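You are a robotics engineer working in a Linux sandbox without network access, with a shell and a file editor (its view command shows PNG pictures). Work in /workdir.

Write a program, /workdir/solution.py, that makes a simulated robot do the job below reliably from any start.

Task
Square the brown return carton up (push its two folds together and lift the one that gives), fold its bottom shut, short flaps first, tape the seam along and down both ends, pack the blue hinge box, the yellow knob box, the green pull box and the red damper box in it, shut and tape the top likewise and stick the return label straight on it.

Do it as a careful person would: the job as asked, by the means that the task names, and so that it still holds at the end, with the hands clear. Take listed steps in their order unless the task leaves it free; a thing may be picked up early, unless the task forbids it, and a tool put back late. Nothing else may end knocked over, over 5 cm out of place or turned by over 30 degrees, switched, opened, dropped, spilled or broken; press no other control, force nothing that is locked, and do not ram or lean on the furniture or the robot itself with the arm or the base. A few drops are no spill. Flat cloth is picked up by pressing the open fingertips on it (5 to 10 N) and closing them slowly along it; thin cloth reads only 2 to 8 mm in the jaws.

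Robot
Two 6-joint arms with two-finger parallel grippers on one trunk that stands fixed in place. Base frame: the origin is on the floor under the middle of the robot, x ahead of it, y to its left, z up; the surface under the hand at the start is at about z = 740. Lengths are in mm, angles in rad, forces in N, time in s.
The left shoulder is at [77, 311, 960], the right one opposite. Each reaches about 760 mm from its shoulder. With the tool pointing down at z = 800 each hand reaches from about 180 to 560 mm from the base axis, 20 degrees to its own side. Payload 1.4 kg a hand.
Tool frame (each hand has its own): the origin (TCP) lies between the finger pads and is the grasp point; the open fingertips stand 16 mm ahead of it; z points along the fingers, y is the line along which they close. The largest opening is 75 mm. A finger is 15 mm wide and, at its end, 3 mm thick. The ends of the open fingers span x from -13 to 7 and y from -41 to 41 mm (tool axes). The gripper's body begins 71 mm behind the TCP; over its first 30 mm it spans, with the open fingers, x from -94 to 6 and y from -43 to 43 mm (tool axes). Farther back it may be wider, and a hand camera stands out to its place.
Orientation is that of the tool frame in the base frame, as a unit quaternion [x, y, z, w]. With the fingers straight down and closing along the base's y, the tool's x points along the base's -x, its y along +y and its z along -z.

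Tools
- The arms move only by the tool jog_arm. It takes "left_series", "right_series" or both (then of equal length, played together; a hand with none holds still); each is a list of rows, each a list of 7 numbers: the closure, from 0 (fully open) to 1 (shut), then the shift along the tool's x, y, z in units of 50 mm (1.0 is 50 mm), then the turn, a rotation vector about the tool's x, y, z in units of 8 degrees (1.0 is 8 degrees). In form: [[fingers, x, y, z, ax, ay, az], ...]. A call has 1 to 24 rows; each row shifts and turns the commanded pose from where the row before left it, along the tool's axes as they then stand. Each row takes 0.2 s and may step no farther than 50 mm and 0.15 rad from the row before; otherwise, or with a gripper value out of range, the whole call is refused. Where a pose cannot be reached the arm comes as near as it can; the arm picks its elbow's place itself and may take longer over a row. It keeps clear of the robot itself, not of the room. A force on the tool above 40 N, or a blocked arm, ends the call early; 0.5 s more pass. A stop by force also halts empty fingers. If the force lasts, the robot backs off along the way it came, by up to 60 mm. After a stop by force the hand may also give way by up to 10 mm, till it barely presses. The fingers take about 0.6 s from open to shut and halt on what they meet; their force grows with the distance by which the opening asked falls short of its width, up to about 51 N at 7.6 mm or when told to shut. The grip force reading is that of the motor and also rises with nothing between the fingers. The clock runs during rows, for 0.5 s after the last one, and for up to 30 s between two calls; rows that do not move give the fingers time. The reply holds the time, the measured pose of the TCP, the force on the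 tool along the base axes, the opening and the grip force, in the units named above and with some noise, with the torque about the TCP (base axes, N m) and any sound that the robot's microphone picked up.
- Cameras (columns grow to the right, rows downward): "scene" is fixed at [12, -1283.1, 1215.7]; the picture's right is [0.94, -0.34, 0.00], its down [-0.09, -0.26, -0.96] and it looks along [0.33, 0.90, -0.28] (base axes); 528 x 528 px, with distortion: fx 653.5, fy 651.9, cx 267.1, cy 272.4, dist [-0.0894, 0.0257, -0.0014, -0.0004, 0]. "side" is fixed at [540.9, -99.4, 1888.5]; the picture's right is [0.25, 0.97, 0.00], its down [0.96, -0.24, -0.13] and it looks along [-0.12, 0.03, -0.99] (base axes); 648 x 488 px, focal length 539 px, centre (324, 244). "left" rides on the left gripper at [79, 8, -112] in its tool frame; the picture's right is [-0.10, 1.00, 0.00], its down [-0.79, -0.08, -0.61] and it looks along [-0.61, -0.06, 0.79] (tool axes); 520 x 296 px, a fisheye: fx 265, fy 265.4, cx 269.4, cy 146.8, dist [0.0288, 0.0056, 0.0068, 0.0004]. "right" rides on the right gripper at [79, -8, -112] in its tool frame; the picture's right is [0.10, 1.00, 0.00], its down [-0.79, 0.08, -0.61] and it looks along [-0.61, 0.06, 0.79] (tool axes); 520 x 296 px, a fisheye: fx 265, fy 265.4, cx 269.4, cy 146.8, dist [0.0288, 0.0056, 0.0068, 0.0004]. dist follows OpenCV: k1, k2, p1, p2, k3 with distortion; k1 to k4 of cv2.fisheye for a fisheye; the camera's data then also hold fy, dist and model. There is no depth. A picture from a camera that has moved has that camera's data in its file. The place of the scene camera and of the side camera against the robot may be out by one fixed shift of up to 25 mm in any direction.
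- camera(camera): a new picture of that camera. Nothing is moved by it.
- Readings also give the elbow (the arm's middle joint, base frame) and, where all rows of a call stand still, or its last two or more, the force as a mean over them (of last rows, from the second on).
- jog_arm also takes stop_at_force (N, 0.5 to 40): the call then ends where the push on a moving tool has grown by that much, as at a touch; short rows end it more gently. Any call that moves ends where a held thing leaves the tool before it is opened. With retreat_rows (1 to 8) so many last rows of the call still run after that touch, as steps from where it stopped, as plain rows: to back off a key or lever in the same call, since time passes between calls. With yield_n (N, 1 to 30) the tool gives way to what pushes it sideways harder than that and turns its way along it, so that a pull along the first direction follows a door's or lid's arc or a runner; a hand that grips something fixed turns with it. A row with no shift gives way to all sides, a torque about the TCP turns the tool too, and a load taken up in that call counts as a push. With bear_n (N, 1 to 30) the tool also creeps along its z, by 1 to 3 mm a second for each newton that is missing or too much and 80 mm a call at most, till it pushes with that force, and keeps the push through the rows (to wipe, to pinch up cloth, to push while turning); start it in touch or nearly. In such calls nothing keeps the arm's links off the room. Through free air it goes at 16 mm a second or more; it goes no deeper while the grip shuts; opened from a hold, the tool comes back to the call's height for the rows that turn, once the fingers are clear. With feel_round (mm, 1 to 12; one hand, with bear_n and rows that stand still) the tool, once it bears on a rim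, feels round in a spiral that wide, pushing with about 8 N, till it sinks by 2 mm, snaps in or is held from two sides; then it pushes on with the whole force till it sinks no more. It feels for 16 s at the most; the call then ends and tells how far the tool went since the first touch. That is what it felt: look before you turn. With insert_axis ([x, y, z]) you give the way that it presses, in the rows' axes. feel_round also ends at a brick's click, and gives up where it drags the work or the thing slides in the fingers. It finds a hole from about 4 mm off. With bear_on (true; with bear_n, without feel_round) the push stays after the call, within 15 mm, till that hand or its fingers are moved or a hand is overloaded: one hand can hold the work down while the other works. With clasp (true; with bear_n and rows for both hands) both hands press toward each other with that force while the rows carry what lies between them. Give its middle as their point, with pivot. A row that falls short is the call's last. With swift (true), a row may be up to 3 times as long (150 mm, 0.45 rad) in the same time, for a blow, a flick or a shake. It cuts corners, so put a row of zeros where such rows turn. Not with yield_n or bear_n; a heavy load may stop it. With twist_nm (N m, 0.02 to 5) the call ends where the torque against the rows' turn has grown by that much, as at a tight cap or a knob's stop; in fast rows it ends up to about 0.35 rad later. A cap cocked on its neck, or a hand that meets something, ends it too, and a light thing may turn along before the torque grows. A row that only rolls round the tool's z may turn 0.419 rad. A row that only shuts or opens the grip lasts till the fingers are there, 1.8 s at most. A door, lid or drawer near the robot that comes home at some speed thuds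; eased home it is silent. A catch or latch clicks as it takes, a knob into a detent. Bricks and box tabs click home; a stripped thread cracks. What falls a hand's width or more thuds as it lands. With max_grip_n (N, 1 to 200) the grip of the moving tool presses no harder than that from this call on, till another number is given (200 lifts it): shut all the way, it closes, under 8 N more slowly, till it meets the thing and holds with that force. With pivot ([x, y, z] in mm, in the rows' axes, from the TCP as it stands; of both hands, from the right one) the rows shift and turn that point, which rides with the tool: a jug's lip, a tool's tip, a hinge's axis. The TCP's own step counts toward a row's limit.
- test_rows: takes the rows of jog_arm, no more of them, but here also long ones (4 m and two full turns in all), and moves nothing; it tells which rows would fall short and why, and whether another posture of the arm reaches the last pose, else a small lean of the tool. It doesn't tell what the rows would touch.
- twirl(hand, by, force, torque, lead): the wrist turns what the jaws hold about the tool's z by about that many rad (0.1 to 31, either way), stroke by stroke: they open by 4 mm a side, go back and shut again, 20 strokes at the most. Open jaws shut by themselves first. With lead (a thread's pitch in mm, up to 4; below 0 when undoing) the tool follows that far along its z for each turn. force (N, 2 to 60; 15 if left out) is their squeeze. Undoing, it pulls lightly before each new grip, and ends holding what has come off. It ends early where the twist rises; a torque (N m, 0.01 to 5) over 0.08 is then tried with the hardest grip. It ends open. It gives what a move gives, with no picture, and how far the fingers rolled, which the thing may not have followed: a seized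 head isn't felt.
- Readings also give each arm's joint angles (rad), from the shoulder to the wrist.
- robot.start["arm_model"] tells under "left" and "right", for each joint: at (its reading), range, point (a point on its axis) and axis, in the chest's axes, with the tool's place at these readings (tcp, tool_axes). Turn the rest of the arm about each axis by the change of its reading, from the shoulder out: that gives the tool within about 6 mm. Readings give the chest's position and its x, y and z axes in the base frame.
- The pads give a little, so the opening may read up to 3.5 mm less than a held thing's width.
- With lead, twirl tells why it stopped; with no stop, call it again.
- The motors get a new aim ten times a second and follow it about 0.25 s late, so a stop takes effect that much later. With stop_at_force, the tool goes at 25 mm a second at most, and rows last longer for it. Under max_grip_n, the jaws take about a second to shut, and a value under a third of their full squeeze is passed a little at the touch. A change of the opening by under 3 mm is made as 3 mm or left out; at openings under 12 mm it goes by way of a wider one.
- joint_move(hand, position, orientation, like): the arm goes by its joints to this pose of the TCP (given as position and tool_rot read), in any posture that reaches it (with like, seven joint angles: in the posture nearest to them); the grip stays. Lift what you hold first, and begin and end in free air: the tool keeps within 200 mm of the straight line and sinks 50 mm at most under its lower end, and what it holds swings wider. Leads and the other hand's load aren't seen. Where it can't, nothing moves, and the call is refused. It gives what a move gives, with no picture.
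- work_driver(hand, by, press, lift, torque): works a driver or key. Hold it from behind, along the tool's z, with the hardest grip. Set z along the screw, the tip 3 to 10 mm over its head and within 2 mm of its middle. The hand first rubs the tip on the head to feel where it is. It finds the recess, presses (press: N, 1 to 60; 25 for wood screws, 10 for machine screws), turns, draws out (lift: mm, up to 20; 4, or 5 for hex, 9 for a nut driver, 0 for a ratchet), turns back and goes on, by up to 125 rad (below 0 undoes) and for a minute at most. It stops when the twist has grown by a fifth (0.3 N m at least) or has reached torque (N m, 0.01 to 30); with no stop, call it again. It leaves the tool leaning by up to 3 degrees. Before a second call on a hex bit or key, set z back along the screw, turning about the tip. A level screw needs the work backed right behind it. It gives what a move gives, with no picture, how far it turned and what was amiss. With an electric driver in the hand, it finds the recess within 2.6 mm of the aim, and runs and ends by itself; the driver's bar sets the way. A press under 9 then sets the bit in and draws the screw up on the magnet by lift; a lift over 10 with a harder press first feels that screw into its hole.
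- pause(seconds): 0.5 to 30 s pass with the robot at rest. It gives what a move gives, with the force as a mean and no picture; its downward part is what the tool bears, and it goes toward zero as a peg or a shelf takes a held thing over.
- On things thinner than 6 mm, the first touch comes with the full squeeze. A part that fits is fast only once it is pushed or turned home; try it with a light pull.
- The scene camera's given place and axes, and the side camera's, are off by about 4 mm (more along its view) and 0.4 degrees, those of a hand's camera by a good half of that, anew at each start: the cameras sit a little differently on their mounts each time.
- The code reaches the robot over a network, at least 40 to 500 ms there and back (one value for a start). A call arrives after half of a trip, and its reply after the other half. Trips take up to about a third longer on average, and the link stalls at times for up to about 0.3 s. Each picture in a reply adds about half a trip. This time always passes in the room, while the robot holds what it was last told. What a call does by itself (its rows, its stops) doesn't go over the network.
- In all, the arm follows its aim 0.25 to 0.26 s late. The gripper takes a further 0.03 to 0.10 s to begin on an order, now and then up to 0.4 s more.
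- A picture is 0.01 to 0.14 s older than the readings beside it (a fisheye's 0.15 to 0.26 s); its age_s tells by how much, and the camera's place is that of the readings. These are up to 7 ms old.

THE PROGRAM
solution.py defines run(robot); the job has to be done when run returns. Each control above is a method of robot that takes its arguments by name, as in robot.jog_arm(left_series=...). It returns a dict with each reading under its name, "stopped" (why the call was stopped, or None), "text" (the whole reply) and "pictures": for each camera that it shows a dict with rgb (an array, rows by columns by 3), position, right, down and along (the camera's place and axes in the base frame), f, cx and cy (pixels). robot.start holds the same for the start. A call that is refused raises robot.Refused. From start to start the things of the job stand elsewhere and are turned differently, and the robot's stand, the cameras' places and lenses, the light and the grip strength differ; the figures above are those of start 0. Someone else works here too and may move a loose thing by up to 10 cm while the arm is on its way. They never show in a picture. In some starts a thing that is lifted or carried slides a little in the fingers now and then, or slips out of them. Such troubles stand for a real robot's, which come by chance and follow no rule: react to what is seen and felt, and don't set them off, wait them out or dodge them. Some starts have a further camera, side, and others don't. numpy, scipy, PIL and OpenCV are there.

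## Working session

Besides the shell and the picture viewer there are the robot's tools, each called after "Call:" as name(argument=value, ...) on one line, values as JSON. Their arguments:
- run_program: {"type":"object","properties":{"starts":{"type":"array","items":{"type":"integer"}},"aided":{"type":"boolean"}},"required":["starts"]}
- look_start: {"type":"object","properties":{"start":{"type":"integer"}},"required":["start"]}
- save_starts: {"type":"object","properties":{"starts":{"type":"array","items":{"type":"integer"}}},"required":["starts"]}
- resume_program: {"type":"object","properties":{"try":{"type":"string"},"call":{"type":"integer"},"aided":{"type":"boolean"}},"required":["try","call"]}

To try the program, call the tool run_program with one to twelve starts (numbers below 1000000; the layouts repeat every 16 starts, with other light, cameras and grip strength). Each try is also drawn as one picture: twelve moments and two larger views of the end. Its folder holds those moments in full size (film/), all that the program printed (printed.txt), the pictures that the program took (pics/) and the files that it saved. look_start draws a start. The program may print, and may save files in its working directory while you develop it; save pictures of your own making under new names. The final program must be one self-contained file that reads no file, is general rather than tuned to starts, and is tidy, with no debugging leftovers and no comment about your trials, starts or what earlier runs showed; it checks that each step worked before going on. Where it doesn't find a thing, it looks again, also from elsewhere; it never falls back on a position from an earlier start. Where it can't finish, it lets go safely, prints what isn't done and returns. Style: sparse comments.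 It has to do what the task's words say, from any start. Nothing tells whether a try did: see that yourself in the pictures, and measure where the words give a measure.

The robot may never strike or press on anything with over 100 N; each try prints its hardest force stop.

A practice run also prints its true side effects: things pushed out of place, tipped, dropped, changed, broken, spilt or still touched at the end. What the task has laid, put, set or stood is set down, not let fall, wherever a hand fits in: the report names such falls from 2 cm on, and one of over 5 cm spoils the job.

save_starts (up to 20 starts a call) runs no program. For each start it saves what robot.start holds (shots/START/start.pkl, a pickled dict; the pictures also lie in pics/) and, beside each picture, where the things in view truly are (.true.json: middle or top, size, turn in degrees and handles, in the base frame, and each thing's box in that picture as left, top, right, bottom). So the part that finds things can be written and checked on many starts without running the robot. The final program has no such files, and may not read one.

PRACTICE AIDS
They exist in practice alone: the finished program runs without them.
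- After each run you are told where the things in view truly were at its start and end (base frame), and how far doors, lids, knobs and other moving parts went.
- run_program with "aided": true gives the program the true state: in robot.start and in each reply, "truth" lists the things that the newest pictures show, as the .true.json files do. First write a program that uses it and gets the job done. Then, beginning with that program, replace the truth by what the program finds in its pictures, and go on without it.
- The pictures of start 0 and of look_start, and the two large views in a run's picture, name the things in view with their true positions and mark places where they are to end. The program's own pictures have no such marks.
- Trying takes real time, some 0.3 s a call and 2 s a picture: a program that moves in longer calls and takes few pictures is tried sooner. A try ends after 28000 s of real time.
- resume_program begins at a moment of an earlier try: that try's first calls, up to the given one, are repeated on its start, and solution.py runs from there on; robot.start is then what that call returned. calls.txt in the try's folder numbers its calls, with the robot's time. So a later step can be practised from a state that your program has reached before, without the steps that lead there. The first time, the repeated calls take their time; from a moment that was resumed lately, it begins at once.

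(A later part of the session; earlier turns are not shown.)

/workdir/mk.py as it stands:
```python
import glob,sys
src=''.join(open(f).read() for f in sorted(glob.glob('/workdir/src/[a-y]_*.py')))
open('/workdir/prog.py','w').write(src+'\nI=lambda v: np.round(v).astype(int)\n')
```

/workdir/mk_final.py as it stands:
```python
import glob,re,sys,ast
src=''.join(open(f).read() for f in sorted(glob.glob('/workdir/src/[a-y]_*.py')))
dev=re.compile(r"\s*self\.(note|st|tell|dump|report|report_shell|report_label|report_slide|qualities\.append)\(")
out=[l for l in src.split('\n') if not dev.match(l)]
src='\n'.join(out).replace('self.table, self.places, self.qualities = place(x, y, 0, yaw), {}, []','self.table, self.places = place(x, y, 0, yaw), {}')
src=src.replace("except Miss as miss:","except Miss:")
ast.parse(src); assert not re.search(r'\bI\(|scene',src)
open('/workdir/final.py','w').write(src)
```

```bash
cd /workdir && python3 mk.py && python3 mk_final.py && cp final.py solution.py && cp final.py final_135.py && cp -r src src_135 && diff final_122.py final.py; python3 -m pyflakes final.py 2>/dev/null | head
```

```text
498c498,499
<         for margin, count in ((22, 0), (22, 120), (8, 300)):
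---
>         balls = arm.body(ends)[0]
>         for margin, count, slope in ((22, 0, .3), (22, 120, .3), (8, 300, .3), (8, 300, 0)):
503c504,505
<                 return (self.gaps(arm, q, skip=skip) > need).all((-1, -2))
---
>                 away = norm(arm.body(q)[0][..., None, :, :] - balls, axis=-1).min(-2)[..., None]
>                 return (self.gaps(arm, q, skip=skip) > np.clip(need + slope * away, need, np.maximum(need, 4))).all((-1, -2))
746c748
< def fit(views, shape, starts, spread, contrast, **options):
---
> def fit(views, shape, starts, spread, contrast, doubt=lambda x: 0, **options):
762c764,765
<         return np.average(edges.strength.max(1), weights=edges.weight * edges.outer), x
---
>         whole, outline = (np.average(edges.strength.max(1), weights=edges.weight * part) for part in (1, edges.outer))
>         return whole - doubt(x), x, outline
765c768
<     return max((fine(x) for _, x in best), key=lambda found: found[0])[::-1]
---
>     return max((fine(x) for _, x in best), key=lambda found: found[0])[1:]
1158a1162
>         likely = (longs[0], shorts[0]) * 2
1161c1165,1166
<             return fit(views, lambda x: shell(x, height, lying), starts, (30, 30, 9, 4, 8, 8, 8, 8), ON_WOOD, creases=.6)
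---
>             return fit(views, lambda x: shell(x, height, lying), starts, (30, 30, 9, 4, 8, 8, 8, 8), ON_WOOD,
>                        lambda x: np.abs(x[4:] - likely).sum() / 7000, creases=.6)
1164c1169
<             x = best([(*old(x, y, 0)[:2], old.yaw + yaw, shear, *(longs[0], shorts[0]) * 2)
---
>             x = best([(*old(x, y, 0)[:2], old.yaw + yaw, shear, *likely)
1243c1248
<     packed, labelled, pin_height = frozenset(), False, 5
---
>     packed, labelled, pin_height, jams = frozenset(), False, 5, 0
1311c1316
<             if self.flat_merit(now) > -2 * tries:
---
>             if gape > 45 or self.flat_merit(now) > -2 * tries:
1406c1411,1414
<         self.go(left, loose, loose.by(5 * Z), loose.by(flat.R @ vec(0, -25, 20)), step=12)
---
>         clear = loose.by(flat.R @ vec(0, -25, 20))
>         away = choose(map(clear.back, (60, 45, 30, 15)), lambda aim: min(self.ease(left, [aim], 0, ['table']), self.freedom(left, aim) + 8),
>                       8, -np.inf, 'to draw back')
>         self.go(left, loose, loose.by(5 * Z), clear, away, step=12)
1425c1433,1434
<             return [lifting(0, *grip).back(70).by(-15 * Z)] + [lifting(pitch, *grip) for pitch in range(0, 91, 5)]
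---
>             outside = lifting(0, *grip).back(20 + 50 / cos(grip[1])).by(-17 * Z)
>             return [outside] + [lifting(pitch, *grip) for pitch in range(0, 91, 5)]
1455a1465,1471
>     def stand_bottom_up(self):
>         """A carton that leans is first squared once more, or its flaps would jam."""
>         if self.shear < -6.5:
>             with suppress(Trouble):
>                 self.attempt(partial(self.handle, self.left, 'carton', self.square))
>         self.stand_up(LEGS, self.tape_spot)
> 
1488c1504
<     def shift(self, goal, height):
---
>     def shift(self, goal, height, tries):
1490,1491c1506,1508
<         start, z, drag = self.carton, (100 if height == LEGS else 82), (.3 if height == LEGS else 1.3)
<         self.close_in(start(0, 0, z), start, 5)
---
>         start = self.carton
>         z, squeeze, drag = (100, 5, .3) if height == LEGS else (82, 9 + 2 * tries, 1.3)
>         self.close_in(start(0, 0, z), start, squeeze)
1493,1494c1510,1511
<         self.carry([self.clamp(spot(0, 0, z), spot, 0, 5, drag * unit(goal.p - start.p)) for spot in spots], 12)
<         self.follow({arm: [aim] * 4 for arm, aim in self.clamp(goal(0, 0, z), goal, 0, 5).items()}, free=True, most=3)
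---
>         self.carry([self.clamp(spot(0, 0, z), spot, 0, squeeze, drag * unit(goal.p - start.p)) for spot in spots], 12)
>         self.follow({arm: [aim] * 4 for arm, aim in self.clamp(goal(0, 0, z), goal, 0, squeeze).items()}, free=True, most=3)
1500c1517
<         for _ in range(4):
---
>         for tries in range(4):
1504c1521
<             self.shift(goal, height)
---
>             self.shift(goal, height, tries)
1505a1523,1524
>         if norm(goal.p - self.carton.p) > 40:
>             raise Trouble('the carton does not slide into place')
1545c1564,1565
<         astride = Aim(rim(HALF_W - 12, 66, -1), rim.R @ down(-90, 50), vec(6, 0, 16))
---
>         # One finger holds the left short flap down, which a packed carton has no room to overbend.
>         astride = Aim(rim(HALF_W - 12, 66, -1 - 7 * (height == BASE) - 4 * self.jams), rim.R @ down(-90, 50), vec(6, 0, 16))
1556a1577,1581
>         if self.miss(right)[2] < -7:
>             self.jams = min(self.jams + 1, 2)
>             self.move({left: [astride], right: [self.long_pusher(right, height, 30, -45, 25)]}, step=12)
>             raise Trouble('the near flap jams')
>         self.jams = 0
1821a1847,1848
>         if (distance(self.gun_home(GUN_BALLS[:, :3]), self.room['carton'][0]) - GUN_BALLS[:, 3]).min() < 0:
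>             raise Trouble('the carton stands in the gun\'s place')
2147,2149c2174,2175
<                 ('square the carton', lambda: self.handle(self.left, 'carton', self.square),
<                  lambda: self.stance and abs(self.shear) < 15),
<                 ('stand it bottom up', lambda: self.stand_up(LEGS, self.tape_spot), lambda: not self.stance.lying),
---
>                 ('square the carton', lambda: self.handle(self.left, 'carton', self.square), lambda: self.stance and abs(self.shear) < 15),
>                 ('stand it bottom up', self.stand_bottom_up, lambda: not self.stance.lying),
```

Call:
run_program(starts=[113,114,115,116,117,118,119,120,121,122,123,124])

```text
start 113: the program ran to its end; ended at 2151 s after 1343 calls; force stops 0; side effects: none; picture: runs/135_start113/film.png
truly, at the start (base frame, mm): brown return carton middle [509.0, 154.0, 742.0], turned -93.0 degrees; blue hinge box middle [502.0, 345.0, 759.0], turned 64.0 degrees; brown return carton inside top [464.0, 156.0, 818.0], turned -93.0 degrees; yellow knob box middle [750.0, 413.0, 759.0], turned 97.0 degrees; green pull box middle [523.0, 512.0, 755.0], turned -48.0 degrees; red damper box middle [682.0, 186.0, 754.0], turned 134.0 degrees; return label middle [572.0, -398.0, 815.0], turned -61.0 degrees; brown return carton back bottom flap middle [413.0, 9.0, 751.0], turned to 0.0 degrees (shut 90.0, open 0.0); brown return carton left bottom flap middle [425.0, 193.0, 748.0], turned to 0.0 degrees (shut 90.0, open 0.0); brown return carton right bottom flap middle [416.0, -27.0, 744.0], turned to -0.0 degrees (shut 90.0, open 0.0); brown return carton front bottom flap middle [420.0, 158.0, 742.0], turned to 0.0 degrees (shut 90.0, open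 0.0); brown return carton left wall middle [510.0, 189.0, 748.0], turned to 2.0 degrees (shut 90.0, open 0.0); brown return carton right wall middle [501.0, -31.0, 744.0], turned to 2.0 degrees (shut 90.0, open 0.0); brown return carton back wall middle [502.0, 5.0, 751.0], turned to 178.0 degrees (shut 90.0, open 0.0); brown return carton left top flap middle [595.0, 186.0, 748.0], turned to 0.0 degrees (shut 90.0, open 0.0); brown return carton front top flap middle [597.0, 150.0, 742.0], turned to 0.0 degrees (shut 90.0, open 0.0)
truly, at the end (base frame, mm): brown return carton middle [508.0, -22.0, 792.0], turned -89.0 degrees; blue hinge box middle [462.0, -11.0, 766.0], turned -90.0 degrees; yellow knob box middle [476.0, -11.0, 804.0], turned -88.0 degrees; green pull box middle [397.0, -12.0, 762.0], turned 91.0 degrees; red damper box middle [401.0, -11.0, 791.0], turned 92.0 degrees; return label middle [399.0, -23.0, 845.0], turned 0.0 degrees; label feeder middle [594.0, -386.0, 777.0], turned -61.0 degrees; brown return carton right wall middle [433.0, -134.0, 792.0], turned to 90.5 degrees (shut 90.0, open 0.0); brown return carton right top flap middle [433.0, -96.0, 836.0], turned to 94.1 degrees (shut 90.0, open 0.0); brown return carton left wall middle [430.0, 90.0, 792.0], turned to 90.5 degrees (shut 90.0, open 0.0)
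truly, parts that move: brown return carton back bottom flap turns from 90 (shut) to 0 (open) degrees: 0 at the start, -9.4 to 90.7 on the way, 90 at the end; brown return carton left bottom flap turns from 90 (shut) to 0 (open) degrees: 0 at the start, 0 to 154.4 on the way, 89.7 at the end; brown return carton right bottom flap turns from 90 (shut) to 0 (open) degrees: -0 at the start, -0.1 to 154.6 on the way, 89.7 at the end; brown return carton front bottom flap turns from 90 (shut) to 0 (open) degrees: 0 at the start, -1.1 to 90.7 on the way, 90 at the end; brown return carton left wall turns from 90 (shut) to 0 (open) degrees: 2 at the start, 2 to 135 on the way, 90.5 at the end; brown return carton right wall turns from 90 (shut) to 0 (open) degrees: 2 at the start, 2 to 135 on the way, 90.5 at the end; brown return carton back wall turns from 90 (shut) to 0 (open) degrees: 178 at the start, 45 to 178 on the way, 89.5 at the end; brown return carton left top flap turns from 90 (shut) to 0 (open) degrees: 0 at the start, -2 to 101 on the way, 89.9 at the end
The carton is packed, taped and labelled.

start 114: the program ran to its end; ended at 2120 s after 1267 calls; force stops 0; side effects: none; picture: runs/135_start114/film.png
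truly, at the start (base frame, mm): brown return carton middle [481.0, 154.0, 742.0], turned -81.0 degrees; blue hinge box middle [693.0, 468.0, 759.0], turned -124.0 degrees; brown return carton inside top [437.0, 148.0, 818.0], turned -81.0 degrees; yellow knob box middle [566.0, 566.0, 759.0], turned 174.0 degrees; green pull box middle [677.0, 343.0, 755.0], turned -7.0 degrees; red damper box middle [432.0, 487.0, 754.0], turned 161.0 degrees; return label middle [706.0, -369.0, 815.0], turned -103.0 degrees; brown return carton back bottom flap middle [416.0, -7.0, 751.0], turned to 0.0 degrees (shut 90.0, open 0.0); brown return carton right bottom flap middle [425.0, -41.0, 744.0], turned to -0.0 degrees (shut 90.0, open 0.0); brown return carton front bottom flap middle [393.0, 141.0, 742.0], turned to 0.0 degrees (shut 90.0, open 0.0); brown return carton left bottom flap middle [391.0, 176.0, 748.0], turned to 0.0 degrees (shut 90.0, open 0.0); brown return carton left wall middle [475.0, 189.0, 748.0], turned to 2.0 degrees (shut 90.0, open 0.0); brown return carton back wall middle [503.0, 6.0, 751.0], turned to 178.0 degrees (shut 90.0, open 0.0); brown return carton right wall middle [509.0, -29.0, 744.0], turned to 2.0 degrees (shut 90.0, open 0.0); brown return carton left top flap middle [559.0, 202.0, 748.0], turned to 0.0 degrees (shut 90.0, open 0.0); brown return carton front top flap middle [568.0, 168.0, 742.0], turned to 0.0 degrees (shut 90.0, open 0.0)
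truly, at the end (base frame, mm): brown return carton middle [515.0, -24.0, 792.0], turned -91.0 degrees; blue hinge box middle [471.0, -14.0, 766.0], turned 88.0 degrees; brown return carton inside top [438.0, -23.0, 748.0], turned -91.0 degrees; yellow knob box middle [485.0, -12.0, 804.0], turned 87.0 degrees; green pull box middle [407.0, -13.0, 762.0], turned -90.0 degrees; red damper box middle [406.0, -8.0, 791.0], turned 90.0 degrees; return label middle [401.0, -21.0, 845.0], turned -3.0 degrees; brown return carton right wall middle [437.0, -135.0, 792.0], turned to 90.1 degrees (shut 90.0, open 0.0); brown return carton right top flap middle [437.0, -96.0, 837.0], turned to 94.0 degrees (shut 90.0, open 0.0); brown return carton left wall middle [439.0, 89.0, 792.0], turned to 90.1 degrees (shut 90.0, open 0.0)
truly, parts that move: brown return carton back bottom flap turns from 90 (shut) to 0 (open) degrees: 0 at the start, -9.2 to 90.7 on the way, 90 at the end; brown return carton right bottom flap turns from 90 (shut) to 0 (open) degrees: -0 at the start, -0.1 to 154.3 on the way, 89.7 at the end; brown return carton front bottom flap turns from 90 (shut) to 0 (open) degrees: 0 at the start, -1.1 to 90.9 on the way, 90 at the end; brown return carton left bottom flap turns from 90 (shut) to 0 (open) degrees: 0 at the start, 0 to 154.8 on the way, 89.7 at the end; brown return carton left wall turns from 90 (shut) to 0 (open) degrees: 2 at the start, 2 to 134.7 on the way, 90.1 at the end; brown return carton back wall turns from 90 (shut) to 0 (open) degrees: 178 at the start, 45.3 to 178 on the way, 89.9 at the end; brown return carton right wall turns from 90 (shut) to 0 (open) degrees: 2 at the start, 2 to 134.7 on the way, 90.1 at the end; brown return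 carton left top flap turns from 90 (shut) to 0 (open) degrees: 0 at the start, -3.3 to 101.1 on the way, 89.9 at the end
The carton is packed, taped and labelled.

start 115: the program ran to its end; ended at 2433 s after 1248 calls; force stops 0; side effects: none; picture: runs/135_start115/film.png
truly, at the start (base frame, mm): brown return carton middle [490.0, 210.0, 742.0], turned -90.0 degrees; blue hinge box middle [374.0, 375.0, 759.0], turned 23.0 degrees; brown return carton inside top [445.0, 210.0, 818.0], turned -90.0 degrees; yellow knob box middle [459.0, 564.0, 759.0], turned 80.0 degrees; green pull box middle [540.0, 372.0, 755.0], turned -173.0 degrees; red damper box middle [612.0, 566.0, 754.0], turned 46.0 degrees; return label middle [575.0, -305.0, 815.0], turned -90.0 degrees; brown return carton back bottom flap middle [401.0, 60.0, 751.0], turned to 0.0 degrees (shut 90.0, open 0.0); brown return carton back wall middle [490.0, 60.0, 751.0], turned to 178.0 degrees (shut 90.0, open 0.0); brown return carton front bottom flap middle [401.0, 210.0, 742.0], turned to 0.0 degrees (shut 90.0, open 0.0); brown return carton left bottom flap middle [405.0, 245.0, 748.0], turned to 0.0 degrees (shut 90.0, open 0.0); brown return carton left wall middle [490.0, 245.0, 748.0], turned to 2.0 degrees (shut 90.0, open 0.0); brown return carton back top flap middle [579.0, 60.0, 751.0], turned to 0.0 degrees (shut 90.0, open 0.0); red tape gun middle [524.0, -156.0, 769.0], turned 10.0 degrees; brown return carton front top flap middle [579.0, 210.0, 742.0], turned to 0.0 degrees (shut 90.0, open 0.0); brown return carton left top flap middle [575.0, 245.0, 748.0], turned to 0.0 degrees (shut 90.0, open 0.0)
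truly, at the end (base frame, mm): brown return carton middle [517.0, 80.0, 792.0], turned -90.0 degrees; blue hinge box middle [475.0, 93.0, 766.0], turned -90.0 degrees; brown return carton inside top [441.0, 81.0, 748.0], turned -90.0 degrees; yellow knob box middle [487.0, 95.0, 804.0], turned -91.0 degrees; green pull box middle [408.0, 95.0, 762.0], turned 90.0 degrees; red damper box middle [410.0, 92.0, 791.0], turned -90.0 degrees; return label middle [407.0, 82.0, 845.0], turned -2.0 degrees; brown return carton left wall middle [441.0, 194.0, 792.0], turned to 90.8 degrees (shut 90.0, open 0.0); brown return carton left top flap middle [440.0, 155.0, 839.0], turned to 89.9 degrees (shut 90.0, open 0.0); label feeder middle [601.0, -305.0, 777.0], turned -90.0 degrees; brown return carton left bottom flap middle [440.0, 155.0, 745.0], turned to 89.7 degrees (shut 90.0, open 0.0); brown return carton back top flap middle [402.0, 83.0, 843.0], turned to 90.2 degrees (shut 90.0, open 0.0); brown return carton back wall middle [364.0, 83.0, 792.0], turned to 89.2 degrees (shut 90.0, open 0.0)
truly, parts that move: brown return carton back bottom flap turns from 90 (shut) to 0 (open) degrees: 0 at the start, -8.1 to 90.6 on the way, 90 at the end; brown return carton back wall turns from 90 (shut) to 0 (open) degrees: 178 at the start, 45.7 to 178 on the way, 89.2 at the end; brown return carton front bottom flap turns from 90 (shut) to 0 (open) degrees: 0 at the start, -1.2 to 90.7 on the way, 90 at the end; brown return carton left bottom flap turns from 90 (shut) to 0 (open) degrees: 0 at the start, -0.1 to 154.9 on the way, 89.7 at the end; brown return carton left wall turns from 90 (shut) to 0 (open) degrees: 2 at the start, 2 to 134.3 on the way, 90.8 at the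 end; brown return carton back top flap turns from 90 (shut) to 0 (open) degrees: 0 at the start, -0.6 to 90.4 on the way, 90.2 at the end; brown return carton front top flap turns from 90 (shut) to 0 (open) degrees: 0 at the start, -9.7 to 90.4 on the way, 90.2 at the end; brown return carton left top flap turns from 90 (shut) to 0 (open) degrees: 0 at the start, -1.8 to 100.9 on the way, 89.9 at the end
The carton is packed, taped and labelled.

start 116: the program ran to its end; ended at 2079 s after 1246 calls; force stops 0; side effects: none; picture: runs/135_start116/film.png
truly, at the start (base frame, mm): brown return carton middle [378.0, 206.0, 742.0], turned -94.0 degrees; blue hinge box middle [480.0, 389.0, 759.0], turned -168.0 degrees; brown return carton inside top [334.0, 209.0, 818.0], turned -94.0 degrees; yellow knob box middle [427.0, 554.0, 759.0], turned 103.0 degrees; green pull box middle [358.0, 419.0, 755.0], turned -71.0 degrees; red damper box middle [560.0, 535.0, 754.0], turned -128.0 degrees; return label middle [431.0, -327.0, 815.0], turned -81.0 degrees; brown return carton back bottom flap middle [280.0, 62.0, 751.0], turned to 0.0 degrees (shut 90.0, open 0.0); brown return carton back wall middle [369.0, 56.0, 751.0], turned to 178.0 degrees (shut 90.0, open 0.0); brown return carton left bottom flap middle [296.0, 247.0, 748.0], turned to 0.0 degrees (shut 90.0, open 0.0); brown return carton left wall middle [381.0, 241.0, 748.0], turned to 2.0 degrees (shut 90.0, open 0.0); brown return carton back top flap middle [457.0, 51.0, 751.0], turned to 0.0 degrees (shut 90.0, open 0.0); brown return carton front bottom flap middle [290.0, 212.0, 742.0], turned to 0.0 degrees (shut 90.0, open 0.0); brown return carton left top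 flap middle [465.0, 235.0, 748.0], turned to 0.0 degrees (shut 90.0, open 0.0); red tape gun middle [481.0, -124.0, 769.0], turned 8.0 degrees; brown return carton front top flap middle [467.0, 200.0, 742.0], turned to 0.0 degrees (shut 90.0, open 0.0)
truly, at the end (base frame, mm): blue hinge box middle [478.0, 132.0, 765.0], turned 91.0 degrees; brown return carton inside top [441.0, 118.0, 748.0], turned -89.0 degrees; yellow knob box middle [491.0, 131.0, 803.0], turned -89.0 degrees; green pull box middle [407.0, 132.0, 762.0], turned 92.0 degrees; red damper box middle [410.0, 133.0, 791.0], turned 91.0 degrees; return label middle [406.0, 118.0, 845.0], turned 0.0 degrees; label feeder middle [457.0, -323.0, 777.0], turned -81.0 degrees; brown return carton left wall middle [439.0, 230.0, 792.0], turned to 90.3 degrees (shut 90.0, open 0.0); brown return carton left top flap middle [440.0, 192.0, 839.0], turned to 89.9 degrees (shut 90.0, open 0.0); brown return carton back top flap middle [403.0, 118.0, 843.0], turned to 90.2 degrees (shut 90.0, open 0.0); brown return carton left bottom flap middle [440.0, 192.0, 745.0], turned to 89.7 degrees (shut 90.0, open 0.0); brown return carton back wall middle [365.0, 118.0, 792.0], turned to 89.7 degrees (shut 90.0, open 0.0); brown return carton front top flap middle [480.0, 119.0, 843.0], turned to 90.2 degrees (shut 90.0, open 0.0); brown return carton back bottom flap middle [403.0, 118.0, 742.0], turned to 90.0 degrees (shut 90.0, open 0.0)
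truly, parts that move: brown return carton back bottom flap turns from 90 (shut) to 0 (open) degrees: 0 at the start, -10.5 to 90.6 on the way, 90 at the end; brown return carton back wall turns from 90 (shut) to 0 (open) degrees: 178 at the start, 45.4 to 178 on the way, 89.7 at the end; brown return carton left bottom flap turns from 90 (shut) to 0 (open) degrees: 0 at the start, 0 to 154.1 on the way, 89.7 at the end; brown return carton left wall turns from 90 (shut) to 0 (open) degrees: 2 at the start, 2 to 134.6 on the way, 90.3 at the end; brown return carton back top flap turns from 90 (shut) to 0 (open) degrees: 0 at the start, -1.5 to 90.4 on the way, 90.2 at the end; brown return carton front bottom flap turns from 90 (shut) to 0 (open) degrees: 0 at the start, -1.1 to 90.7 on the way, 90 at the end; brown return carton left top flap turns from 90 (shut) to 0 (open) degrees: 0 at the start, -3 to 100.8 on the way, 89.9 at the end; brown return carton front top flap turns from 90 (shut) to 0 (open) degrees: 0 at the start, -11.1 to 90.4 on the way, 90.2 at the end
The carton is packed, taped and labelled.

start 117: the program ran to its end; ended at 2302 s after 1219 calls; force stops 0; side effects: none; picture: runs/135_start117/film.png
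truly, at the start (base frame, mm): brown return carton middle [468.0, 136.0, 742.0], turned -88.0 degrees; blue hinge box middle [472.0, 442.0, 759.0], turned 97.0 degrees; brown return carton inside top [423.0, 134.0, 818.0], turned -88.0 degrees; yellow knob box middle [338.0, 335.0, 759.0], turned 26.0 degrees; green pull box middle [653.0, 244.0, 755.0], turned 67.0 degrees; red damper box middle [328.0, 497.0, 754.0], turned -33.0 degrees; return label middle [412.0, -404.0, 815.0], turned -74.0 degrees; brown return carton back bottom flap middle [384.0, -17.0, 751.0], turned to 0.0 degrees (shut 90.0, open 0.0); brown return carton left bottom flap middle [382.0, 168.0, 748.0], turned to 0.0 degrees (shut 90.0, open 0.0); brown return carton front bottom flap middle [379.0, 133.0, 742.0], turned to 0.0 degrees (shut 90.0, open 0.0); brown return carton back wall middle [473.0, -14.0, 751.0], turned to 178.0 degrees (shut 90.0, open 0.0); brown return carton left wall middle [467.0, 171.0, 748.0], turned to 2.0 degrees (shut 90.0, open 0.0); brown return carton left top flap middle [552.0, 174.0, 748.0], turned to 0.0 degrees (shut 90.0, open 0.0); brown return carton back top flap middle [562.0, -11.0, 751.0], turned to 0.0 degrees (shut 90.0, open 0.0); brown return carton front top flap middle [557.0, 139.0, 742.0], turned to 0.0 degrees (shut 90.0, open 0.0); red tape gun middle [519.0, -200.0, 769.0], turned 5.0 degrees
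truly, at the end (base frame, mm): brown return carton middle [508.0, 20.0, 792.0], turned -90.0 degrees; blue hinge box middle [468.0, 33.0, 766.0], turned -92.0 degrees; brown return carton inside top [431.0, 20.0, 748.0], turned -90.0 degrees; yellow knob box middle [475.0, 34.0, 804.0], turned -93.0 degrees; green pull box middle [397.0, 34.0, 762.0], turned 89.0 degrees; red damper box middle [402.0, 33.0, 791.0], turned 89.0 degrees; return label middle [400.0, 24.0, 845.0], turned -1.0 degrees; label feeder middle [437.0, -397.0, 777.0], turned -74.0 degrees; brown return carton left wall middle [431.0, 134.0, 792.0], turned to 91.7 degrees (shut 90.0, open 0.0); brown return carton left top flap middle [430.0, 96.0, 839.0], turned to 89.9 degrees (shut 90.0, open 0.0); red tape gun middle [516.0, -198.0, 769.0], turned 5.0 degrees; brown return carton right wall middle [430.0, -89.0, 792.0], turned to 91.7 degrees (shut 90.0, open 0.0)
truly, parts that move: brown return carton back bottom flap turns from 90 (shut) to 0 (open) degrees: 0 at the start, -11.1 to 90.5 on the way, 90 at the end; brown return carton left bottom flap turns from 90 (shut) to 0 (open) degrees: 0 at the start, 0 to 154.5 on the way, 89.7 at the end; brown return carton front bottom flap turns from 90 (shut) to 0 (open) degrees: 0 at the start, -1.2 to 90.5 on the way, 90 at the end; brown return carton back wall turns from 90 (shut) to 0 (open) degrees: 178 at the start, 46.1 to 178 on the way, 88.3 at the end; brown return carton left wall turns from 90 (shut) to 0 (open) degrees: 2 at the start, 2 to 133.9 on the way, 91.7 at the end; brown return carton left top flap turns from 90 (shut) to 0 (open) degrees: 0 at the start, -2.1 to 101 on the way, 89.9 at the end; brown return carton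 back top flap turns from 90 (shut) to 0 (open) degrees: 0 at the start, -1.5 to 90.4 on the way, 90.2 at the end; brown return carton front top flap turns from 90 (shut) to 0 (open) degrees: 0 at the start, -12.3 to 90.4 on the way, 90.2 at the end
The carton is packed, taped and labelled.

start 118: the program ran to its end; ended at 2136 s after 1285 calls; force stops 0; side effects: none; picture: runs/135_start118/film.png
truly, at the start (base frame, mm): brown return carton middle [421.0, 267.0, 742.0], turned -86.0 degrees; blue hinge box middle [695.0, 253.0, 759.0], turned -84.0 degrees; brown return carton inside top [377.0, 264.0, 818.0], turned -86.0 degrees; yellow knob box middle [387.0, 462.0, 759.0], turned 8.0 degrees; green pull box middle [488.0, 476.0, 755.0], turned 85.0 degrees; red damper box middle [632.0, 503.0, 754.0], turned 7.0 degrees; return label middle [472.0, -346.0, 815.0], turned -71.0 degrees; brown return carton back bottom flap middle [344.0, 111.0, 751.0], turned to 0.0 degrees (shut 90.0, open 0.0); brown return carton left bottom flap middle [334.0, 296.0, 748.0], turned to 0.0 degrees (shut 90.0, open 0.0); brown return carton back wall middle [432.0, 118.0, 751.0], turned to 178.0 degrees (shut 90.0, open 0.0); brown return carton front bottom flap middle [333.0, 261.0, 742.0], turned to 0.0 degrees (shut 90.0, open 0.0); brown return carton left wall middle [419.0, 302.0, 748.0], turned to 2.0 degrees (shut 90.0, open 0.0); brown return carton back top flap middle [521.0, 124.0, 751.0], turned to 0.0 degrees (shut 90.0, open 0.0); red tape gun middle [545.0, -106.0, 769.0], turned 20.0 degrees; brown return carton left top flap middle [503.0, 308.0, 748.0], turned to 0.0 degrees (shut 90.0, open 0.0); brown return carton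 front top flap middle [510.0, 274.0, 742.0], turned to 0.0 degrees (shut 90.0, open 0.0)
truly, at the end (base frame, mm): blue hinge box middle [468.0, 134.0, 765.0], turned 90.0 degrees; yellow knob box middle [482.0, 128.0, 803.0], turned -90.0 degrees; green pull box middle [401.0, 133.0, 762.0], turned -89.0 degrees; red damper box middle [400.0, 133.0, 791.0], turned -90.0 degrees; return label middle [394.0, 117.0, 845.0], turned -1.0 degrees; label feeder middle [496.0, -337.0, 777.0], turned -71.0 degrees; brown return carton left wall middle [431.0, 233.0, 792.0], turned to 91.7 degrees (shut 90.0, open 0.0); brown return carton left top flap middle [430.0, 194.0, 839.0], turned to 89.9 degrees (shut 90.0, open 0.0); brown return carton back top flap middle [393.0, 123.0, 843.0], turned to 90.2 degrees (shut 90.0, open 0.0); brown return carton left bottom flap middle [430.0, 194.0, 745.0], turned to 89.7 degrees (shut 90.0, open 0.0); brown return carton back wall middle [355.0, 123.0, 792.0], turned to 88.3 degrees (shut 90.0, open 0.0); brown return carton front top flap middle [470.0, 118.0, 843.0], turned to 90.2 degrees (shut 90.0, open 0.0); brown return carton back bottom flap middle [393.0, 123.0, 742.0], turned to 90.0 degrees (shut 90.0, open 0.0)
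truly, parts that move: brown return carton back bottom flap turns from 90 (shut) to 0 (open) degrees: 0 at the start, -8.9 to 90.5 on the way, 90 at the end; brown return carton left bottom flap turns from 90 (shut) to 0 (open) degrees: 0 at the start, 0 to 154.2 on the way, 89.7 at the end; brown return carton back wall turns from 90 (shut) to 0 (open) degrees: 178 at the start, 45 to 178 on the way, 88.3 at the end; brown return carton front bottom flap turns from 90 (shut) to 0 (open) degrees: 0 at the start, -0.9 to 90.6 on the way, 90 at the end; brown return carton left wall turns from 90 (shut) to 0 (open) degrees: 2 at the start, 2 to 135 on the way, 91.7 at the end; brown return carton back top flap turns from 90 (shut) to 0 (open) degrees: 0 at the start, -1.3 to 90.4 on the way, 90.2 at the end; brown return carton left top flap turns from 90 (shut) to 0 (open) degrees: 0 at the start, -3.6 to 100.8 on the way, 89.9 at the end; brown return carton front top flap turns from 90 (shut) to 0 (open) degrees: 0 at the start, -7.9 to 90.4 on the way, 90.2 at the end
The carton is packed, taped and labelled.

start 119: the program ran to its end; ended at 2742 s after 1562 calls; force stops 0; side effects: none; picture: runs/135_start119/film.png
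truly, at the start (base frame, mm): brown return carton middle [379.0, 83.0, 742.0], turned -79.0 degrees; blue hinge box middle [249.0, 327.0, 759.0], turned -96.0 degrees; brown return carton inside top [335.0, 74.0, 818.0], turned -79.0 degrees; yellow knob box middle [352.0, 354.0, 759.0], turned -150.0 degrees; green pull box middle [617.0, 332.0, 755.0], turned 133.0 degrees; red damper box middle [488.0, 337.0, 754.0], turned -85.0 degrees; return label middle [504.0, -416.0, 815.0], turned -109.0 degrees; brown return carton back bottom flap middle [320.0, -81.0, 751.0], turned to 0.0 degrees (shut 90.0, open 0.0); brown return carton front bottom flap middle [291.0, 66.0, 742.0], turned to 0.0 degrees (shut 90.0, open 0.0); brown return carton back wall middle [408.0, -64.0, 751.0], turned to 178.0 degrees (shut 90.0, open 0.0); brown return carton left bottom flap middle [288.0, 101.0, 748.0], turned to 0.0 degrees (shut 90.0, open 0.0); brown return carton left wall middle [372.0, 117.0, 748.0], turned to 2.0 degrees (shut 90.0, open 0.0); brown return carton back top flap middle [495.0, -47.0, 751.0], turned to 0.0 degrees (shut 90.0, open 0.0); brown return carton front top flap middle [466.0, 100.0, 742.0], turned to 0.0 degrees (shut 90.0, open 0.0); brown return carton left top flap middle [455.0, 134.0, 748.0], turned to 0.0 degrees (shut 90.0, open 0.0); red tape gun middle [501.0, -260.0, 769.0], turned 6.0 degrees
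truly, at the end (base frame, mm): brown return carton middle [520.0, -19.0, 792.0], turned -89.0 degrees; blue hinge box middle [478.0, -4.0, 765.0], turned 90.0 degrees; brown return carton inside top [443.0, -20.0, 748.0], turned -89.0 degrees; yellow knob box middle [487.0, -5.0, 803.0], turned 91.0 degrees; green pull box middle [409.0, 0.0, 762.0], turned 91.0 degrees; red damper box middle [417.0, -5.0, 791.0], turned 91.0 degrees; return label middle [401.0, -21.0, 845.0], turned 0.0 degrees; label feeder middle [528.0, -425.0, 777.0], turned -109.0 degrees; red tape gun middle [506.0, -263.0, 769.0], turned 6.0 degrees; brown return carton right wall middle [445.0, -132.0, 792.0], turned to 89.7 degrees (shut 90.0, open 0.0); brown return carton right top flap middle [444.0, -94.0, 837.0], turned to 93.6 degrees (shut 90.0, open 0.0); brown return carton left wall middle [442.0, 92.0, 792.0], turned to 89.7 degrees (shut 90.0, open 0.0)
truly, parts that move: brown return carton back bottom flap turns from 90 (shut) to 0 (open) degrees: 0 at the start, -9.5 to 90.6 on the way, 90 at the end; brown return carton front bottom flap turns from 90 (shut) to 0 (open) degrees: 0 at the start, -0.9 to 90.6 on the way, 90 at the end; brown return carton back wall turns from 90 (shut) to 0 (open) degrees: 178 at the start, 46.9 to 178 on the way, 90.3 at the end; brown return carton left bottom flap turns from 90 (shut) to 0 (open) degrees: 0 at the start, 0 to 153.8 on the way, 89.7 at the end; brown return carton left wall turns from 90 (shut) to 0 (open) degrees: 2 at the start, 2 to 133.1 on the way, 89.7 at the end; brown return carton back top flap turns from 90 (shut) to 0 (open) degrees: 0 at the start, -0.6 to 90.4 on the way, 90.2 at the end; brown return carton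 front top flap turns from 90 (shut) to 0 (open) degrees: 0 at the start, -5.9 to 90.4 on the way, 90.2 at the end; brown return carton left top flap turns from 90 (shut) to 0 (open) degrees: 0 at the start, -7.8 to 100.9 on the way, 89.9 at the end
The carton is packed, taped and labelled.

start 120: the program ran to its end; ended at 2018 s after 1263 calls; force stops 0; side effects: none; picture: runs/135_start120/film.png
truly, at the start (base frame, mm): brown return carton middle [334.0, 90.0, 742.0], turned -95.0 degrees; blue hinge box middle [233.0, 290.0, 759.0], turned 31.0 degrees; brown return carton inside top [289.0, 93.0, 818.0], turned -95.0 degrees; yellow knob box middle [366.0, 355.0, 759.0], turned 124.0 degrees; green pull box middle [541.0, 288.0, 755.0], turned 21.0 degrees; red damper box middle [639.0, 393.0, 754.0], turned -53.0 degrees; return label middle [466.0, -446.0, 815.0], turned -100.0 degrees; brown return carton back bottom flap middle [233.0, -52.0, 751.0], turned to 0.0 degrees (shut 90.0, open 0.0); brown return carton back wall middle [321.0, -60.0, 751.0], turned to 178.0 degrees (shut 90.0, open 0.0); brown return carton back top flap middle [410.0, -67.0, 751.0], turned to 0.0 degrees (shut 90.0, open 0.0); brown return carton front bottom flap middle [245.0, 97.0, 742.0], turned to 0.0 degrees (shut 90.0, open 0.0); brown return carton left bottom flap middle [252.0, 132.0, 748.0], turned to 0.0 degrees (shut 90.0, open 0.0); brown return carton left wall middle [337.0, 125.0, 748.0], turned to 2.0 degrees (shut 90.0, open 0.0); brown return carton front top flap middle [422.0, 82.0, 742.0], turned to 0.0 degrees (shut 90.0, open 0.0); brown return carton left top flap middle [421.0, 117.0, 748.0], turned to 0.0 degrees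 (shut 90.0, open 0.0); red tape gun middle [411.0, -288.0, 769.0], turned -2.0 degrees
truly, at the end (base frame, mm): brown return carton middle [500.0, -21.0, 792.0], turned -90.0 degrees; blue hinge box middle [457.0, -7.0, 765.0], turned -91.0 degrees; brown return carton inside top [423.0, -21.0, 748.0], turned -90.0 degrees; yellow knob box middle [473.0, -11.0, 803.0], turned -90.0 degrees; green pull box middle [390.0, -10.0, 762.0], turned -91.0 degrees; red damper box middle [395.0, -7.0, 791.0], turned -90.0 degrees; return label middle [388.0, -23.0, 845.0], turned 0.0 degrees; label feeder middle [492.0, -450.0, 777.0], turned -100.0 degrees; red tape gun middle [407.0, -288.0, 769.0], turned -2.0 degrees; brown return carton right wall middle [423.0, -132.0, 792.0], turned to 90.6 degrees (shut 90.0, open 0.0); brown return carton right top flap middle [423.0, -94.0, 837.0], turned to 93.7 degrees (shut 90.0, open 0.0); brown return carton left wall middle [423.0, 92.0, 792.0], turned to 90.6 degrees (shut 90.0, open 0.0)
truly, parts that move: brown return carton back bottom flap turns from 90 (shut) to 0 (open) degrees: 0 at the start, -10.3 to 90.6 on the way, 90 at the end; brown return carton back wall turns from 90 (shut) to 0 (open) degrees: 178 at the start, 46.7 to 178 on the way, 89.4 at the end; brown return carton back top flap turns from 90 (shut) to 0 (open) degrees: 0 at the start, -0.4 to 90.4 on the way, 90.2 at the end; brown return carton front bottom flap turns from 90 (shut) to 0 (open) degrees: 0 at the start, -1 to 90.6 on the way, 90 at the end; brown return carton left bottom flap turns from 90 (shut) to 0 (open) degrees: 0 at the start, 0 to 153.9 on the way, 89.7 at the end; brown return carton left wall turns from 90 (shut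) to 0 (open) degrees: 2 at the start, 2 to 133.3 on the way, 90.6 at the end; brown return carton front top flap turns from 90 (shut) to 0 (open) degrees: 0 at the start, -9.2 to 90.4 on the way, 90.2 at the end; brown return carton left top flap turns from 90 (shut) to 0 (open) degrees: 0 at the start, -1.6 to 100.9 on the way, 89.9 at the end
The carton is packed, taped and labelled.

start 121: the program ran to its end; ended at 2304 s after 1270 calls; force stops 0; side effects: none; picture: runs/135_start121/film.png
truly, at the start (base frame, mm): brown return carton middle [465.0, 133.0, 742.0], turned -2.0 degrees; blue hinge box middle [600.0, 519.0, 759.0], turned -106.0 degrees; brown return carton inside top [464.0, 88.0, 818.0], turned -2.0 degrees; yellow knob box middle [451.0, 505.0, 759.0], turned 176.0 degrees; green pull box middle [532.0, 364.0, 755.0], turned -153.0 degrees; red damper box middle [316.0, 469.0, 754.0], turned -67.0 degrees; return label middle [445.0, -322.0, 815.0], turned -108.0 degrees; brown return carton left bottom flap middle [428.0, 49.0, 748.0], turned to 0.0 degrees (shut 90.0, open 0.0); brown return carton left wall middle [430.0, 134.0, 748.0], turned to 2.0 degrees (shut 90.0, open 0.0); brown return carton front bottom flap middle [463.0, 44.0, 742.0], turned to 0.0 degrees (shut 90.0, open 0.0); brown return carton left top flap middle [433.0, 219.0, 748.0], turned to 0.0 degrees (shut 90.0, open 0.0); brown return carton front top flap middle [468.0, 222.0, 742.0], turned to 0.0 degrees (shut 90.0, open 0.0); red tape gun middle [539.0, -117.0, 769.0], turned 12.0 degrees; brown return carton back bottom flap middle [612.0, 39.0, 751.0], turned to 0.0 degrees (shut 90.0, open 0.0); brown return carton back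 wall middle [615.0, 128.0, 751.0], turned to 178.0 degrees (shut 90.0, open 0.0); label feeder middle [470.0, -330.0, 777.0], turned -108.0 degrees
truly, at the end (base frame, mm): brown return carton middle [512.0, 85.0, 792.0], turned -100.0 degrees; blue hinge box middle [477.0, 103.0, 766.0], turned 81.0 degrees; brown return carton inside top [436.0, 98.0, 748.0], turned -100.0 degrees; yellow knob box middle [484.0, 106.0, 804.0], turned 81.0 degrees; green pull box middle [404.0, 111.0, 762.0], turned 80.0 degrees; red damper box middle [408.0, 119.0, 791.0], turned 80.0 degrees; return label middle [402.0, 102.0, 845.0], turned -12.0 degrees; label feeder middle [470.0, -330.0, 777.0], turned -108.0 degrees; brown return carton left wall middle [455.0, 207.0, 792.0], turned to 88.9 degrees (shut 90.0, open 0.0); brown return carton left top flap middle [449.0, 169.0, 839.0], turned to 89.9 degrees (shut 90.0, open 0.0); brown return carton back top flap middle [397.0, 102.0, 843.0], turned to 90.2 degrees (shut 90.0, open 0.0); brown return carton back wall middle [360.0, 109.0, 792.0], turned to 91.1 degrees (shut 90.0, open 0.0); brown return carton left bottom flap middle [449.0, 169.0, 745.0], turned to 89.7 degrees (shut 90.0, open 0.0); brown return carton front top flap middle [474.0, 91.0, 843.0], turned to 90.2 degrees (shut 90.0, open 0.0); brown return carton back bottom flap middle [397.0, 102.0, 742.0], turned to 90.0 degrees (shut 90.0, open 0.0)
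truly, parts that move: brown return carton left bottom flap turns from 90 (shut) to 0 (open) degrees: 0 at the start, 0 to 154.1 on the way, 89.7 at the end; brown return carton left wall turns from 90 (shut) to 0 (open) degrees: 2 at the start, 2 to 133.3 on the way, 88.9 at the end; brown return carton front bottom flap turns from 90 (shut) to 0 (open) degrees: 0 at the start, -1 to 90.8 on the way, 90 at the end; brown return carton left top flap turns from 90 (shut) to 0 (open) degrees: 0 at the start, -1.5 to 101 on the way, 89.9 at the end; brown return carton front top flap turns from 90 (shut) to 0 (open) degrees: 0 at the start, -7.8 to 90.4 on the way, 90.2 at the end; brown return carton back bottom flap turns from 90 (shut) to 0 (open) degrees: 0 at the start, -9.9 to 90.8 on the way, 90 at the end; brown return carton back wall turns from 90 (shut) to 0 (open) degrees: 178 at the start, 46.7 to 178 on the way, 91.1 at the end; brown return carton back top flap turns from 90 (shut) to 0 (open) degrees: 0 at the start, -0.8 to 90.5 on the way, 90.2 at the end
The carton is packed, taped and labelled.

start 122: the program ran to its end; ended at 2411 s after 1215 calls; force stops 0; side effects: none; picture: runs/135_start122/film.png
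truly, at the start (base frame, mm): brown return carton middle [416.0, 11.0, 742.0], turned -95.0 degrees; blue hinge box middle [383.0, 306.0, 759.0], turned 113.0 degrees; brown return carton inside top [371.0, 15.0, 818.0], turned -95.0 degrees; yellow knob box middle [424.0, 434.0, 759.0], turned 30.0 degrees; green pull box middle [517.0, 305.0, 755.0], turned 124.0 degrees; red damper box middle [265.0, 289.0, 754.0], turned 118.0 degrees; return label middle [461.0, -487.0, 815.0], turned -78.0 degrees; brown return carton left bottom flap middle [334.0, 54.0, 748.0], turned to 0.0 degrees (shut 90.0, open 0.0); label feeder middle [486.0, -481.0, 777.0], turned -78.0 degrees; brown return carton left wall middle [419.0, 46.0, 748.0], turned to 2.0 degrees (shut 90.0, open 0.0); red tape gun middle [470.0, -325.0, 769.0], turned 0.0 degrees; brown return carton front bottom flap middle [327.0, 19.0, 742.0], turned to 0.0 degrees (shut 90.0, open 0.0); brown return carton right bottom flap middle [314.0, -165.0, 744.0], turned to -0.0 degrees (shut 90.0, open 0.0); brown return carton left top flap middle [504.0, 39.0, 748.0], turned to 0.0 degrees (shut 90.0, open 0.0); brown return carton right wall middle [399.0, -173.0, 744.0], turned to 2.0 degrees (shut 90.0, open 0.0); brown return carton back bottom flap middle [314.0, -130.0, 751.0], turned to 0.0 degrees (shut 90.0, open 0.0)
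truly, at the end (base frame, mm): brown return carton middle [513.0, -13.0, 792.0], turned -90.0 degrees; brown return carton inside top [436.0, -13.0, 748.0], turned -90.0 degrees; yellow knob box middle [478.0, 2.0, 803.0], turned -90.0 degrees; green pull box middle [403.0, 0.0, 762.0], turned 89.0 degrees; red damper box middle [404.0, 3.0, 791.0], turned 90.0 degrees; return label middle [402.0, -10.0, 845.0], turned 0.0 degrees; label feeder middle [486.0, -481.0, 777.0], turned -78.0 degrees; red tape gun middle [468.0, -322.0, 769.0], turned 0.0 degrees; brown return carton right wall middle [436.0, -123.0, 792.0], turned to 91.1 degrees (shut 90.0, open 0.0); brown return carton right top flap middle [437.0, -85.0, 837.0], turned to 93.5 degrees (shut 90.0, open 0.0); brown return carton left wall middle [436.0, 101.0, 792.0], turned to 91.1 degrees (shut 90.0, open 0.0)
truly, parts that move: brown return carton left bottom flap turns from 90 (shut) to 0 (open) degrees: 0 at the start, 0 to 154.2 on the way, 89.7 at the end; brown return carton left wall turns from 90 (shut) to 0 (open) degrees: 2 at the start, 2 to 134.6 on the way, 91.1 at the end; brown return carton front bottom flap turns from 90 (shut) to 0 (open) degrees: 0 at the start, -1.1 to 90.6 on the way, 90 at the end; brown return carton right bottom flap turns from 90 (shut) to 0 (open) degrees: -0 at the start, -0 to 154.1 on the way, 89.7 at the end; brown return carton left top flap turns from 90 (shut) to 0 (open) degrees: 0 at the start, -2.6 to 100.9 on the way, 89.9 at the end; brown return carton right wall turns from 90 (shut) to 0 (open) degrees: 2 at the start, 2 to 134.6 on the way, 91.1 at the end; brown return carton back bottom flap turns from 90 (shut) to 0 (open) degrees: 0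 at the start, -11.9 to 90.6 on the way, 90 at the end; brown return carton front top flap turns from 90 (shut) to 0 (open) degrees: 0 at the start, -11.8 to 90.4 on the way, 90.2 at the end
The carton is packed, taped and labelled.

start 123: the program ran to its end; ended at 2588 s after 1291 calls; force stops 0; side effects: none; picture: runs/135_start123/film.png
truly, at the start (base frame, mm): brown return carton middle [375.0, 206.0, 742.0], turned -87.0 degrees; blue hinge box middle [298.0, 419.0, 759.0], turned 133.0 degrees; brown return carton inside top [331.0, 203.0, 818.0], turned -87.0 degrees; yellow knob box middle [240.0, 539.0, 759.0], turned -160.0 degrees; green pull box middle [542.0, 427.0, 755.0], turned 2.0 degrees; red damper box middle [452.0, 587.0, 754.0], turned 148.0 degrees; return label middle [508.0, -347.0, 815.0], turned -61.0 degrees; brown return carton back bottom flap middle [295.0, 51.0, 751.0], turned to 0.0 degrees (shut 90.0, open 0.0); brown return carton back wall middle [384.0, 56.0, 751.0], turned to 178.0 degrees (shut 90.0, open 0.0); brown return carton left bottom flap middle [289.0, 236.0, 748.0], turned to 0.0 degrees (shut 90.0, open 0.0); brown return carton left wall middle [373.0, 241.0, 748.0], turned to 2.0 degrees (shut 90.0, open 0.0); brown return carton front bottom flap middle [287.0, 200.0, 742.0], turned to 0.0 degrees (shut 90.0, open 0.0); brown return carton back top flap middle [473.0, 61.0, 751.0], turned to 0.0 degrees (shut 90.0, open 0.0); red tape gun middle [405.0, -160.0, 769.0], turned 7.0 degrees; brown return carton left top flap middle [458.0, 246.0, 748.0], turned to 0.0 degrees (shut 90.0, open 0.0); brown return carton front top flap middle [464.0, 211.0, 742.0], turned to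 0.0 degrees (shut 90.0, open 0.0)
truly, at the end (base frame, mm): blue hinge box middle [477.0, 94.0, 766.0], turned -88.0 degrees; brown return carton inside top [444.0, 79.0, 748.0], turned -89.0 degrees; yellow knob box middle [489.0, 101.0, 804.0], turned 91.0 degrees; green pull box middle [408.0, 93.0, 762.0], turned -88.0 degrees; red damper box middle [411.0, 93.0, 791.0], turned -89.0 degrees; return label middle [416.0, 78.0, 845.0], turned -2.0 degrees; label feeder middle [530.0, -335.0, 777.0], turned -61.0 degrees; brown return carton left wall middle [441.0, 193.0, 792.0], turned to 90.9 degrees (shut 90.0, open 0.0); brown return carton left top flap middle [441.0, 154.0, 839.0], turned to 89.9 degrees (shut 90.0, open 0.0); red tape gun middle [402.0, -162.0, 769.0], turned 8.0 degrees; brown return carton left bottom flap middle [441.0, 154.0, 745.0], turned to 89.7 degrees (shut 90.0, open 0.0); brown return carton back top flap middle [405.0, 81.0, 843.0], turned to 90.2 degrees (shut 90.0, open 0.0); brown return carton back wall middle [367.0, 80.0, 792.0], turned to 89.1 degrees (shut 90.0, open 0.0)
truly, parts that move: brown return carton back bottom flap turns from 90 (shut) to 0 (open) degrees: 0 at the start, -9.7 to 90.6 on the way, 90 at the end; brown return carton back wall turns from 90 (shut) to 0 (open) degrees: 178 at the start, 46.1 to 178 on the way, 89.1 at the end; brown return carton left bottom flap turns from 90 (shut) to 0 (open) degrees: 0 at the start, 0 to 153.6 on the way, 89.7 at the end; brown return carton left wall turns from 90 (shut) to 0 (open) degrees: 2 at the start, 2 to 133.9 on the way, 90.9 at the end; brown return carton front bottom flap turns from 90 (shut) to 0 (open) degrees: 0 at the start, -0.7 to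 90.5 on the way, 90 at the end; brown return carton back top flap turns from 90 (shut) to 0 (open) degrees: 0 at the start, -2.3 to 90.6 on the way, 90.2 at the end; brown return carton left top flap turns from 90 (shut) to 0 (open) degrees: 0 at the start, -3.5 to 101 on the way, 89.9 at the end; brown return carton front top flap turns from 90 (shut) to 0 (open) degrees: 0 at the start, -7.5 to 90.4 on the way, 90.2 at the end
The carton is packed, taped and labelled.

start 124: the program ran to its end; ended at 2613 s after 1471 calls; force stops 0; side effects: none; picture: runs/135_start124/film.png
truly, at the start (base frame, mm): brown return carton middle [430.0, 133.0, 742.0], turned -94.0 degrees; blue hinge box middle [457.0, 318.0, 759.0], turned 5.0 degrees; brown return carton inside top [386.0, 137.0, 818.0], turned -94.0 degrees; yellow knob box middle [555.0, 435.0, 759.0], turned 135.0 degrees; green pull box middle [685.0, 58.0, 755.0], turned -119.0 degrees; red damper box middle [673.0, 280.0, 754.0], turned -76.0 degrees; return label middle [547.0, -405.0, 815.0], turned -90.0 degrees; brown return carton back bottom flap middle [330.0, -9.0, 751.0], turned to 0.0 degrees (shut 90.0, open 0.0); brown return carton right bottom flap middle [331.0, -45.0, 744.0], turned to -0.0 degrees (shut 90.0, open 0.0); brown return carton right wall middle [416.0, -51.0, 744.0], turned to 2.0 degrees (shut 90.0, open 0.0); brown return carton back wall middle [418.0, -16.0, 751.0], turned to 178.0 degrees (shut 90.0, open 0.0); brown return carton front bottom flap middle [341.0, 140.0, 742.0], turned to 0.0 degrees (shut 90.0, open 0.0); brown return carton right top flap middle [500.0, -58.0, 744.0], turned to -0.0 degrees (shut 90.0, open 0.0);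 brown return carton back top flap middle [507.0, -23.0, 751.0], turned to 0.0 degrees (shut 90.0, open 0.0); brown return carton left bottom flap middle [348.0, 175.0, 748.0], turned to 0.0 degrees (shut 90.0, open 0.0); brown return carton left wall middle [433.0, 168.0, 748.0], turned to 2.0 degrees (shut 90.0, open 0.0)
truly, at the end (base frame, mm): brown return carton middle [518.0, 20.0, 792.0], turned -89.0 degrees; blue hinge box middle [475.0, 30.0, 766.0], turned -89.0 degrees; brown return carton inside top [442.0, 19.0, 748.0], turned -89.0 degrees; yellow knob box middle [486.0, 31.0, 804.0], turned -91.0 degrees; green pull box middle [408.0, 30.0, 762.0], turned 91.0 degrees; red damper box middle [413.0, 30.0, 791.0], turned 91.0 degrees; return label middle [408.0, 20.0, 845.0], turned 1.0 degrees; label feeder middle [573.0, -405.0, 777.0], turned -90.0 degrees; brown return carton left wall middle [440.0, 131.0, 792.0], turned to 90.5 degrees (shut 90.0, open 0.0); brown return carton left top flap middle [440.0, 93.0, 839.0], turned to 89.9 degrees (shut 90.0, open 0.0); red tape gun middle [537.0, -208.0, 769.0], turned 25.0 degrees; brown return carton right wall middle [443.0, -92.0, 792.0], turned to 90.5 degrees (shut 90.0, open 0.0)
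truly, parts that move: brown return carton back bottom flap turns from 90 (shut) to 0 (open) degrees: 0 at the start, -9.3 to 90.5 on the way, 90 at the end; brown return carton right bottom flap turns from 90 (shut) to 0 (open) degrees: -0 at the start, -0 to 154 on the way, 89.7 at the end; brown return carton right wall turns from 90 (shut) to 0 (open) degrees: 2 at the start, 2 to 135 on the way, 90.5 at the end; brown return carton back wall turns from 90 (shut) to 0 (open) degrees: 178 at the start, 45 to 178 on the way, 89.5 at the end; brown return carton front bottom flap turns from 90 (shut) to 0 (open) degrees: 0 at the start, -0.9 to 90.6 on the way, 90 at the end; brown return carton right top flap turns from 90 (shut) to 0 (open) degrees: -0 at the start, -0 to 153.9 on the way, 93.5 at the end; brown return carton back top flap turns from 90 (shut) to 0 (open) degrees: 0 at the start, -1.3 to 90.4 on the way, 90.2 at the end; brown return carton left bottom flap turns from 90 (shut) to 0 (open) degrees: 0 at the start, 0 to 154.1 on the way, 89.7 at the end
The carton is packed, taped and labelled.
```

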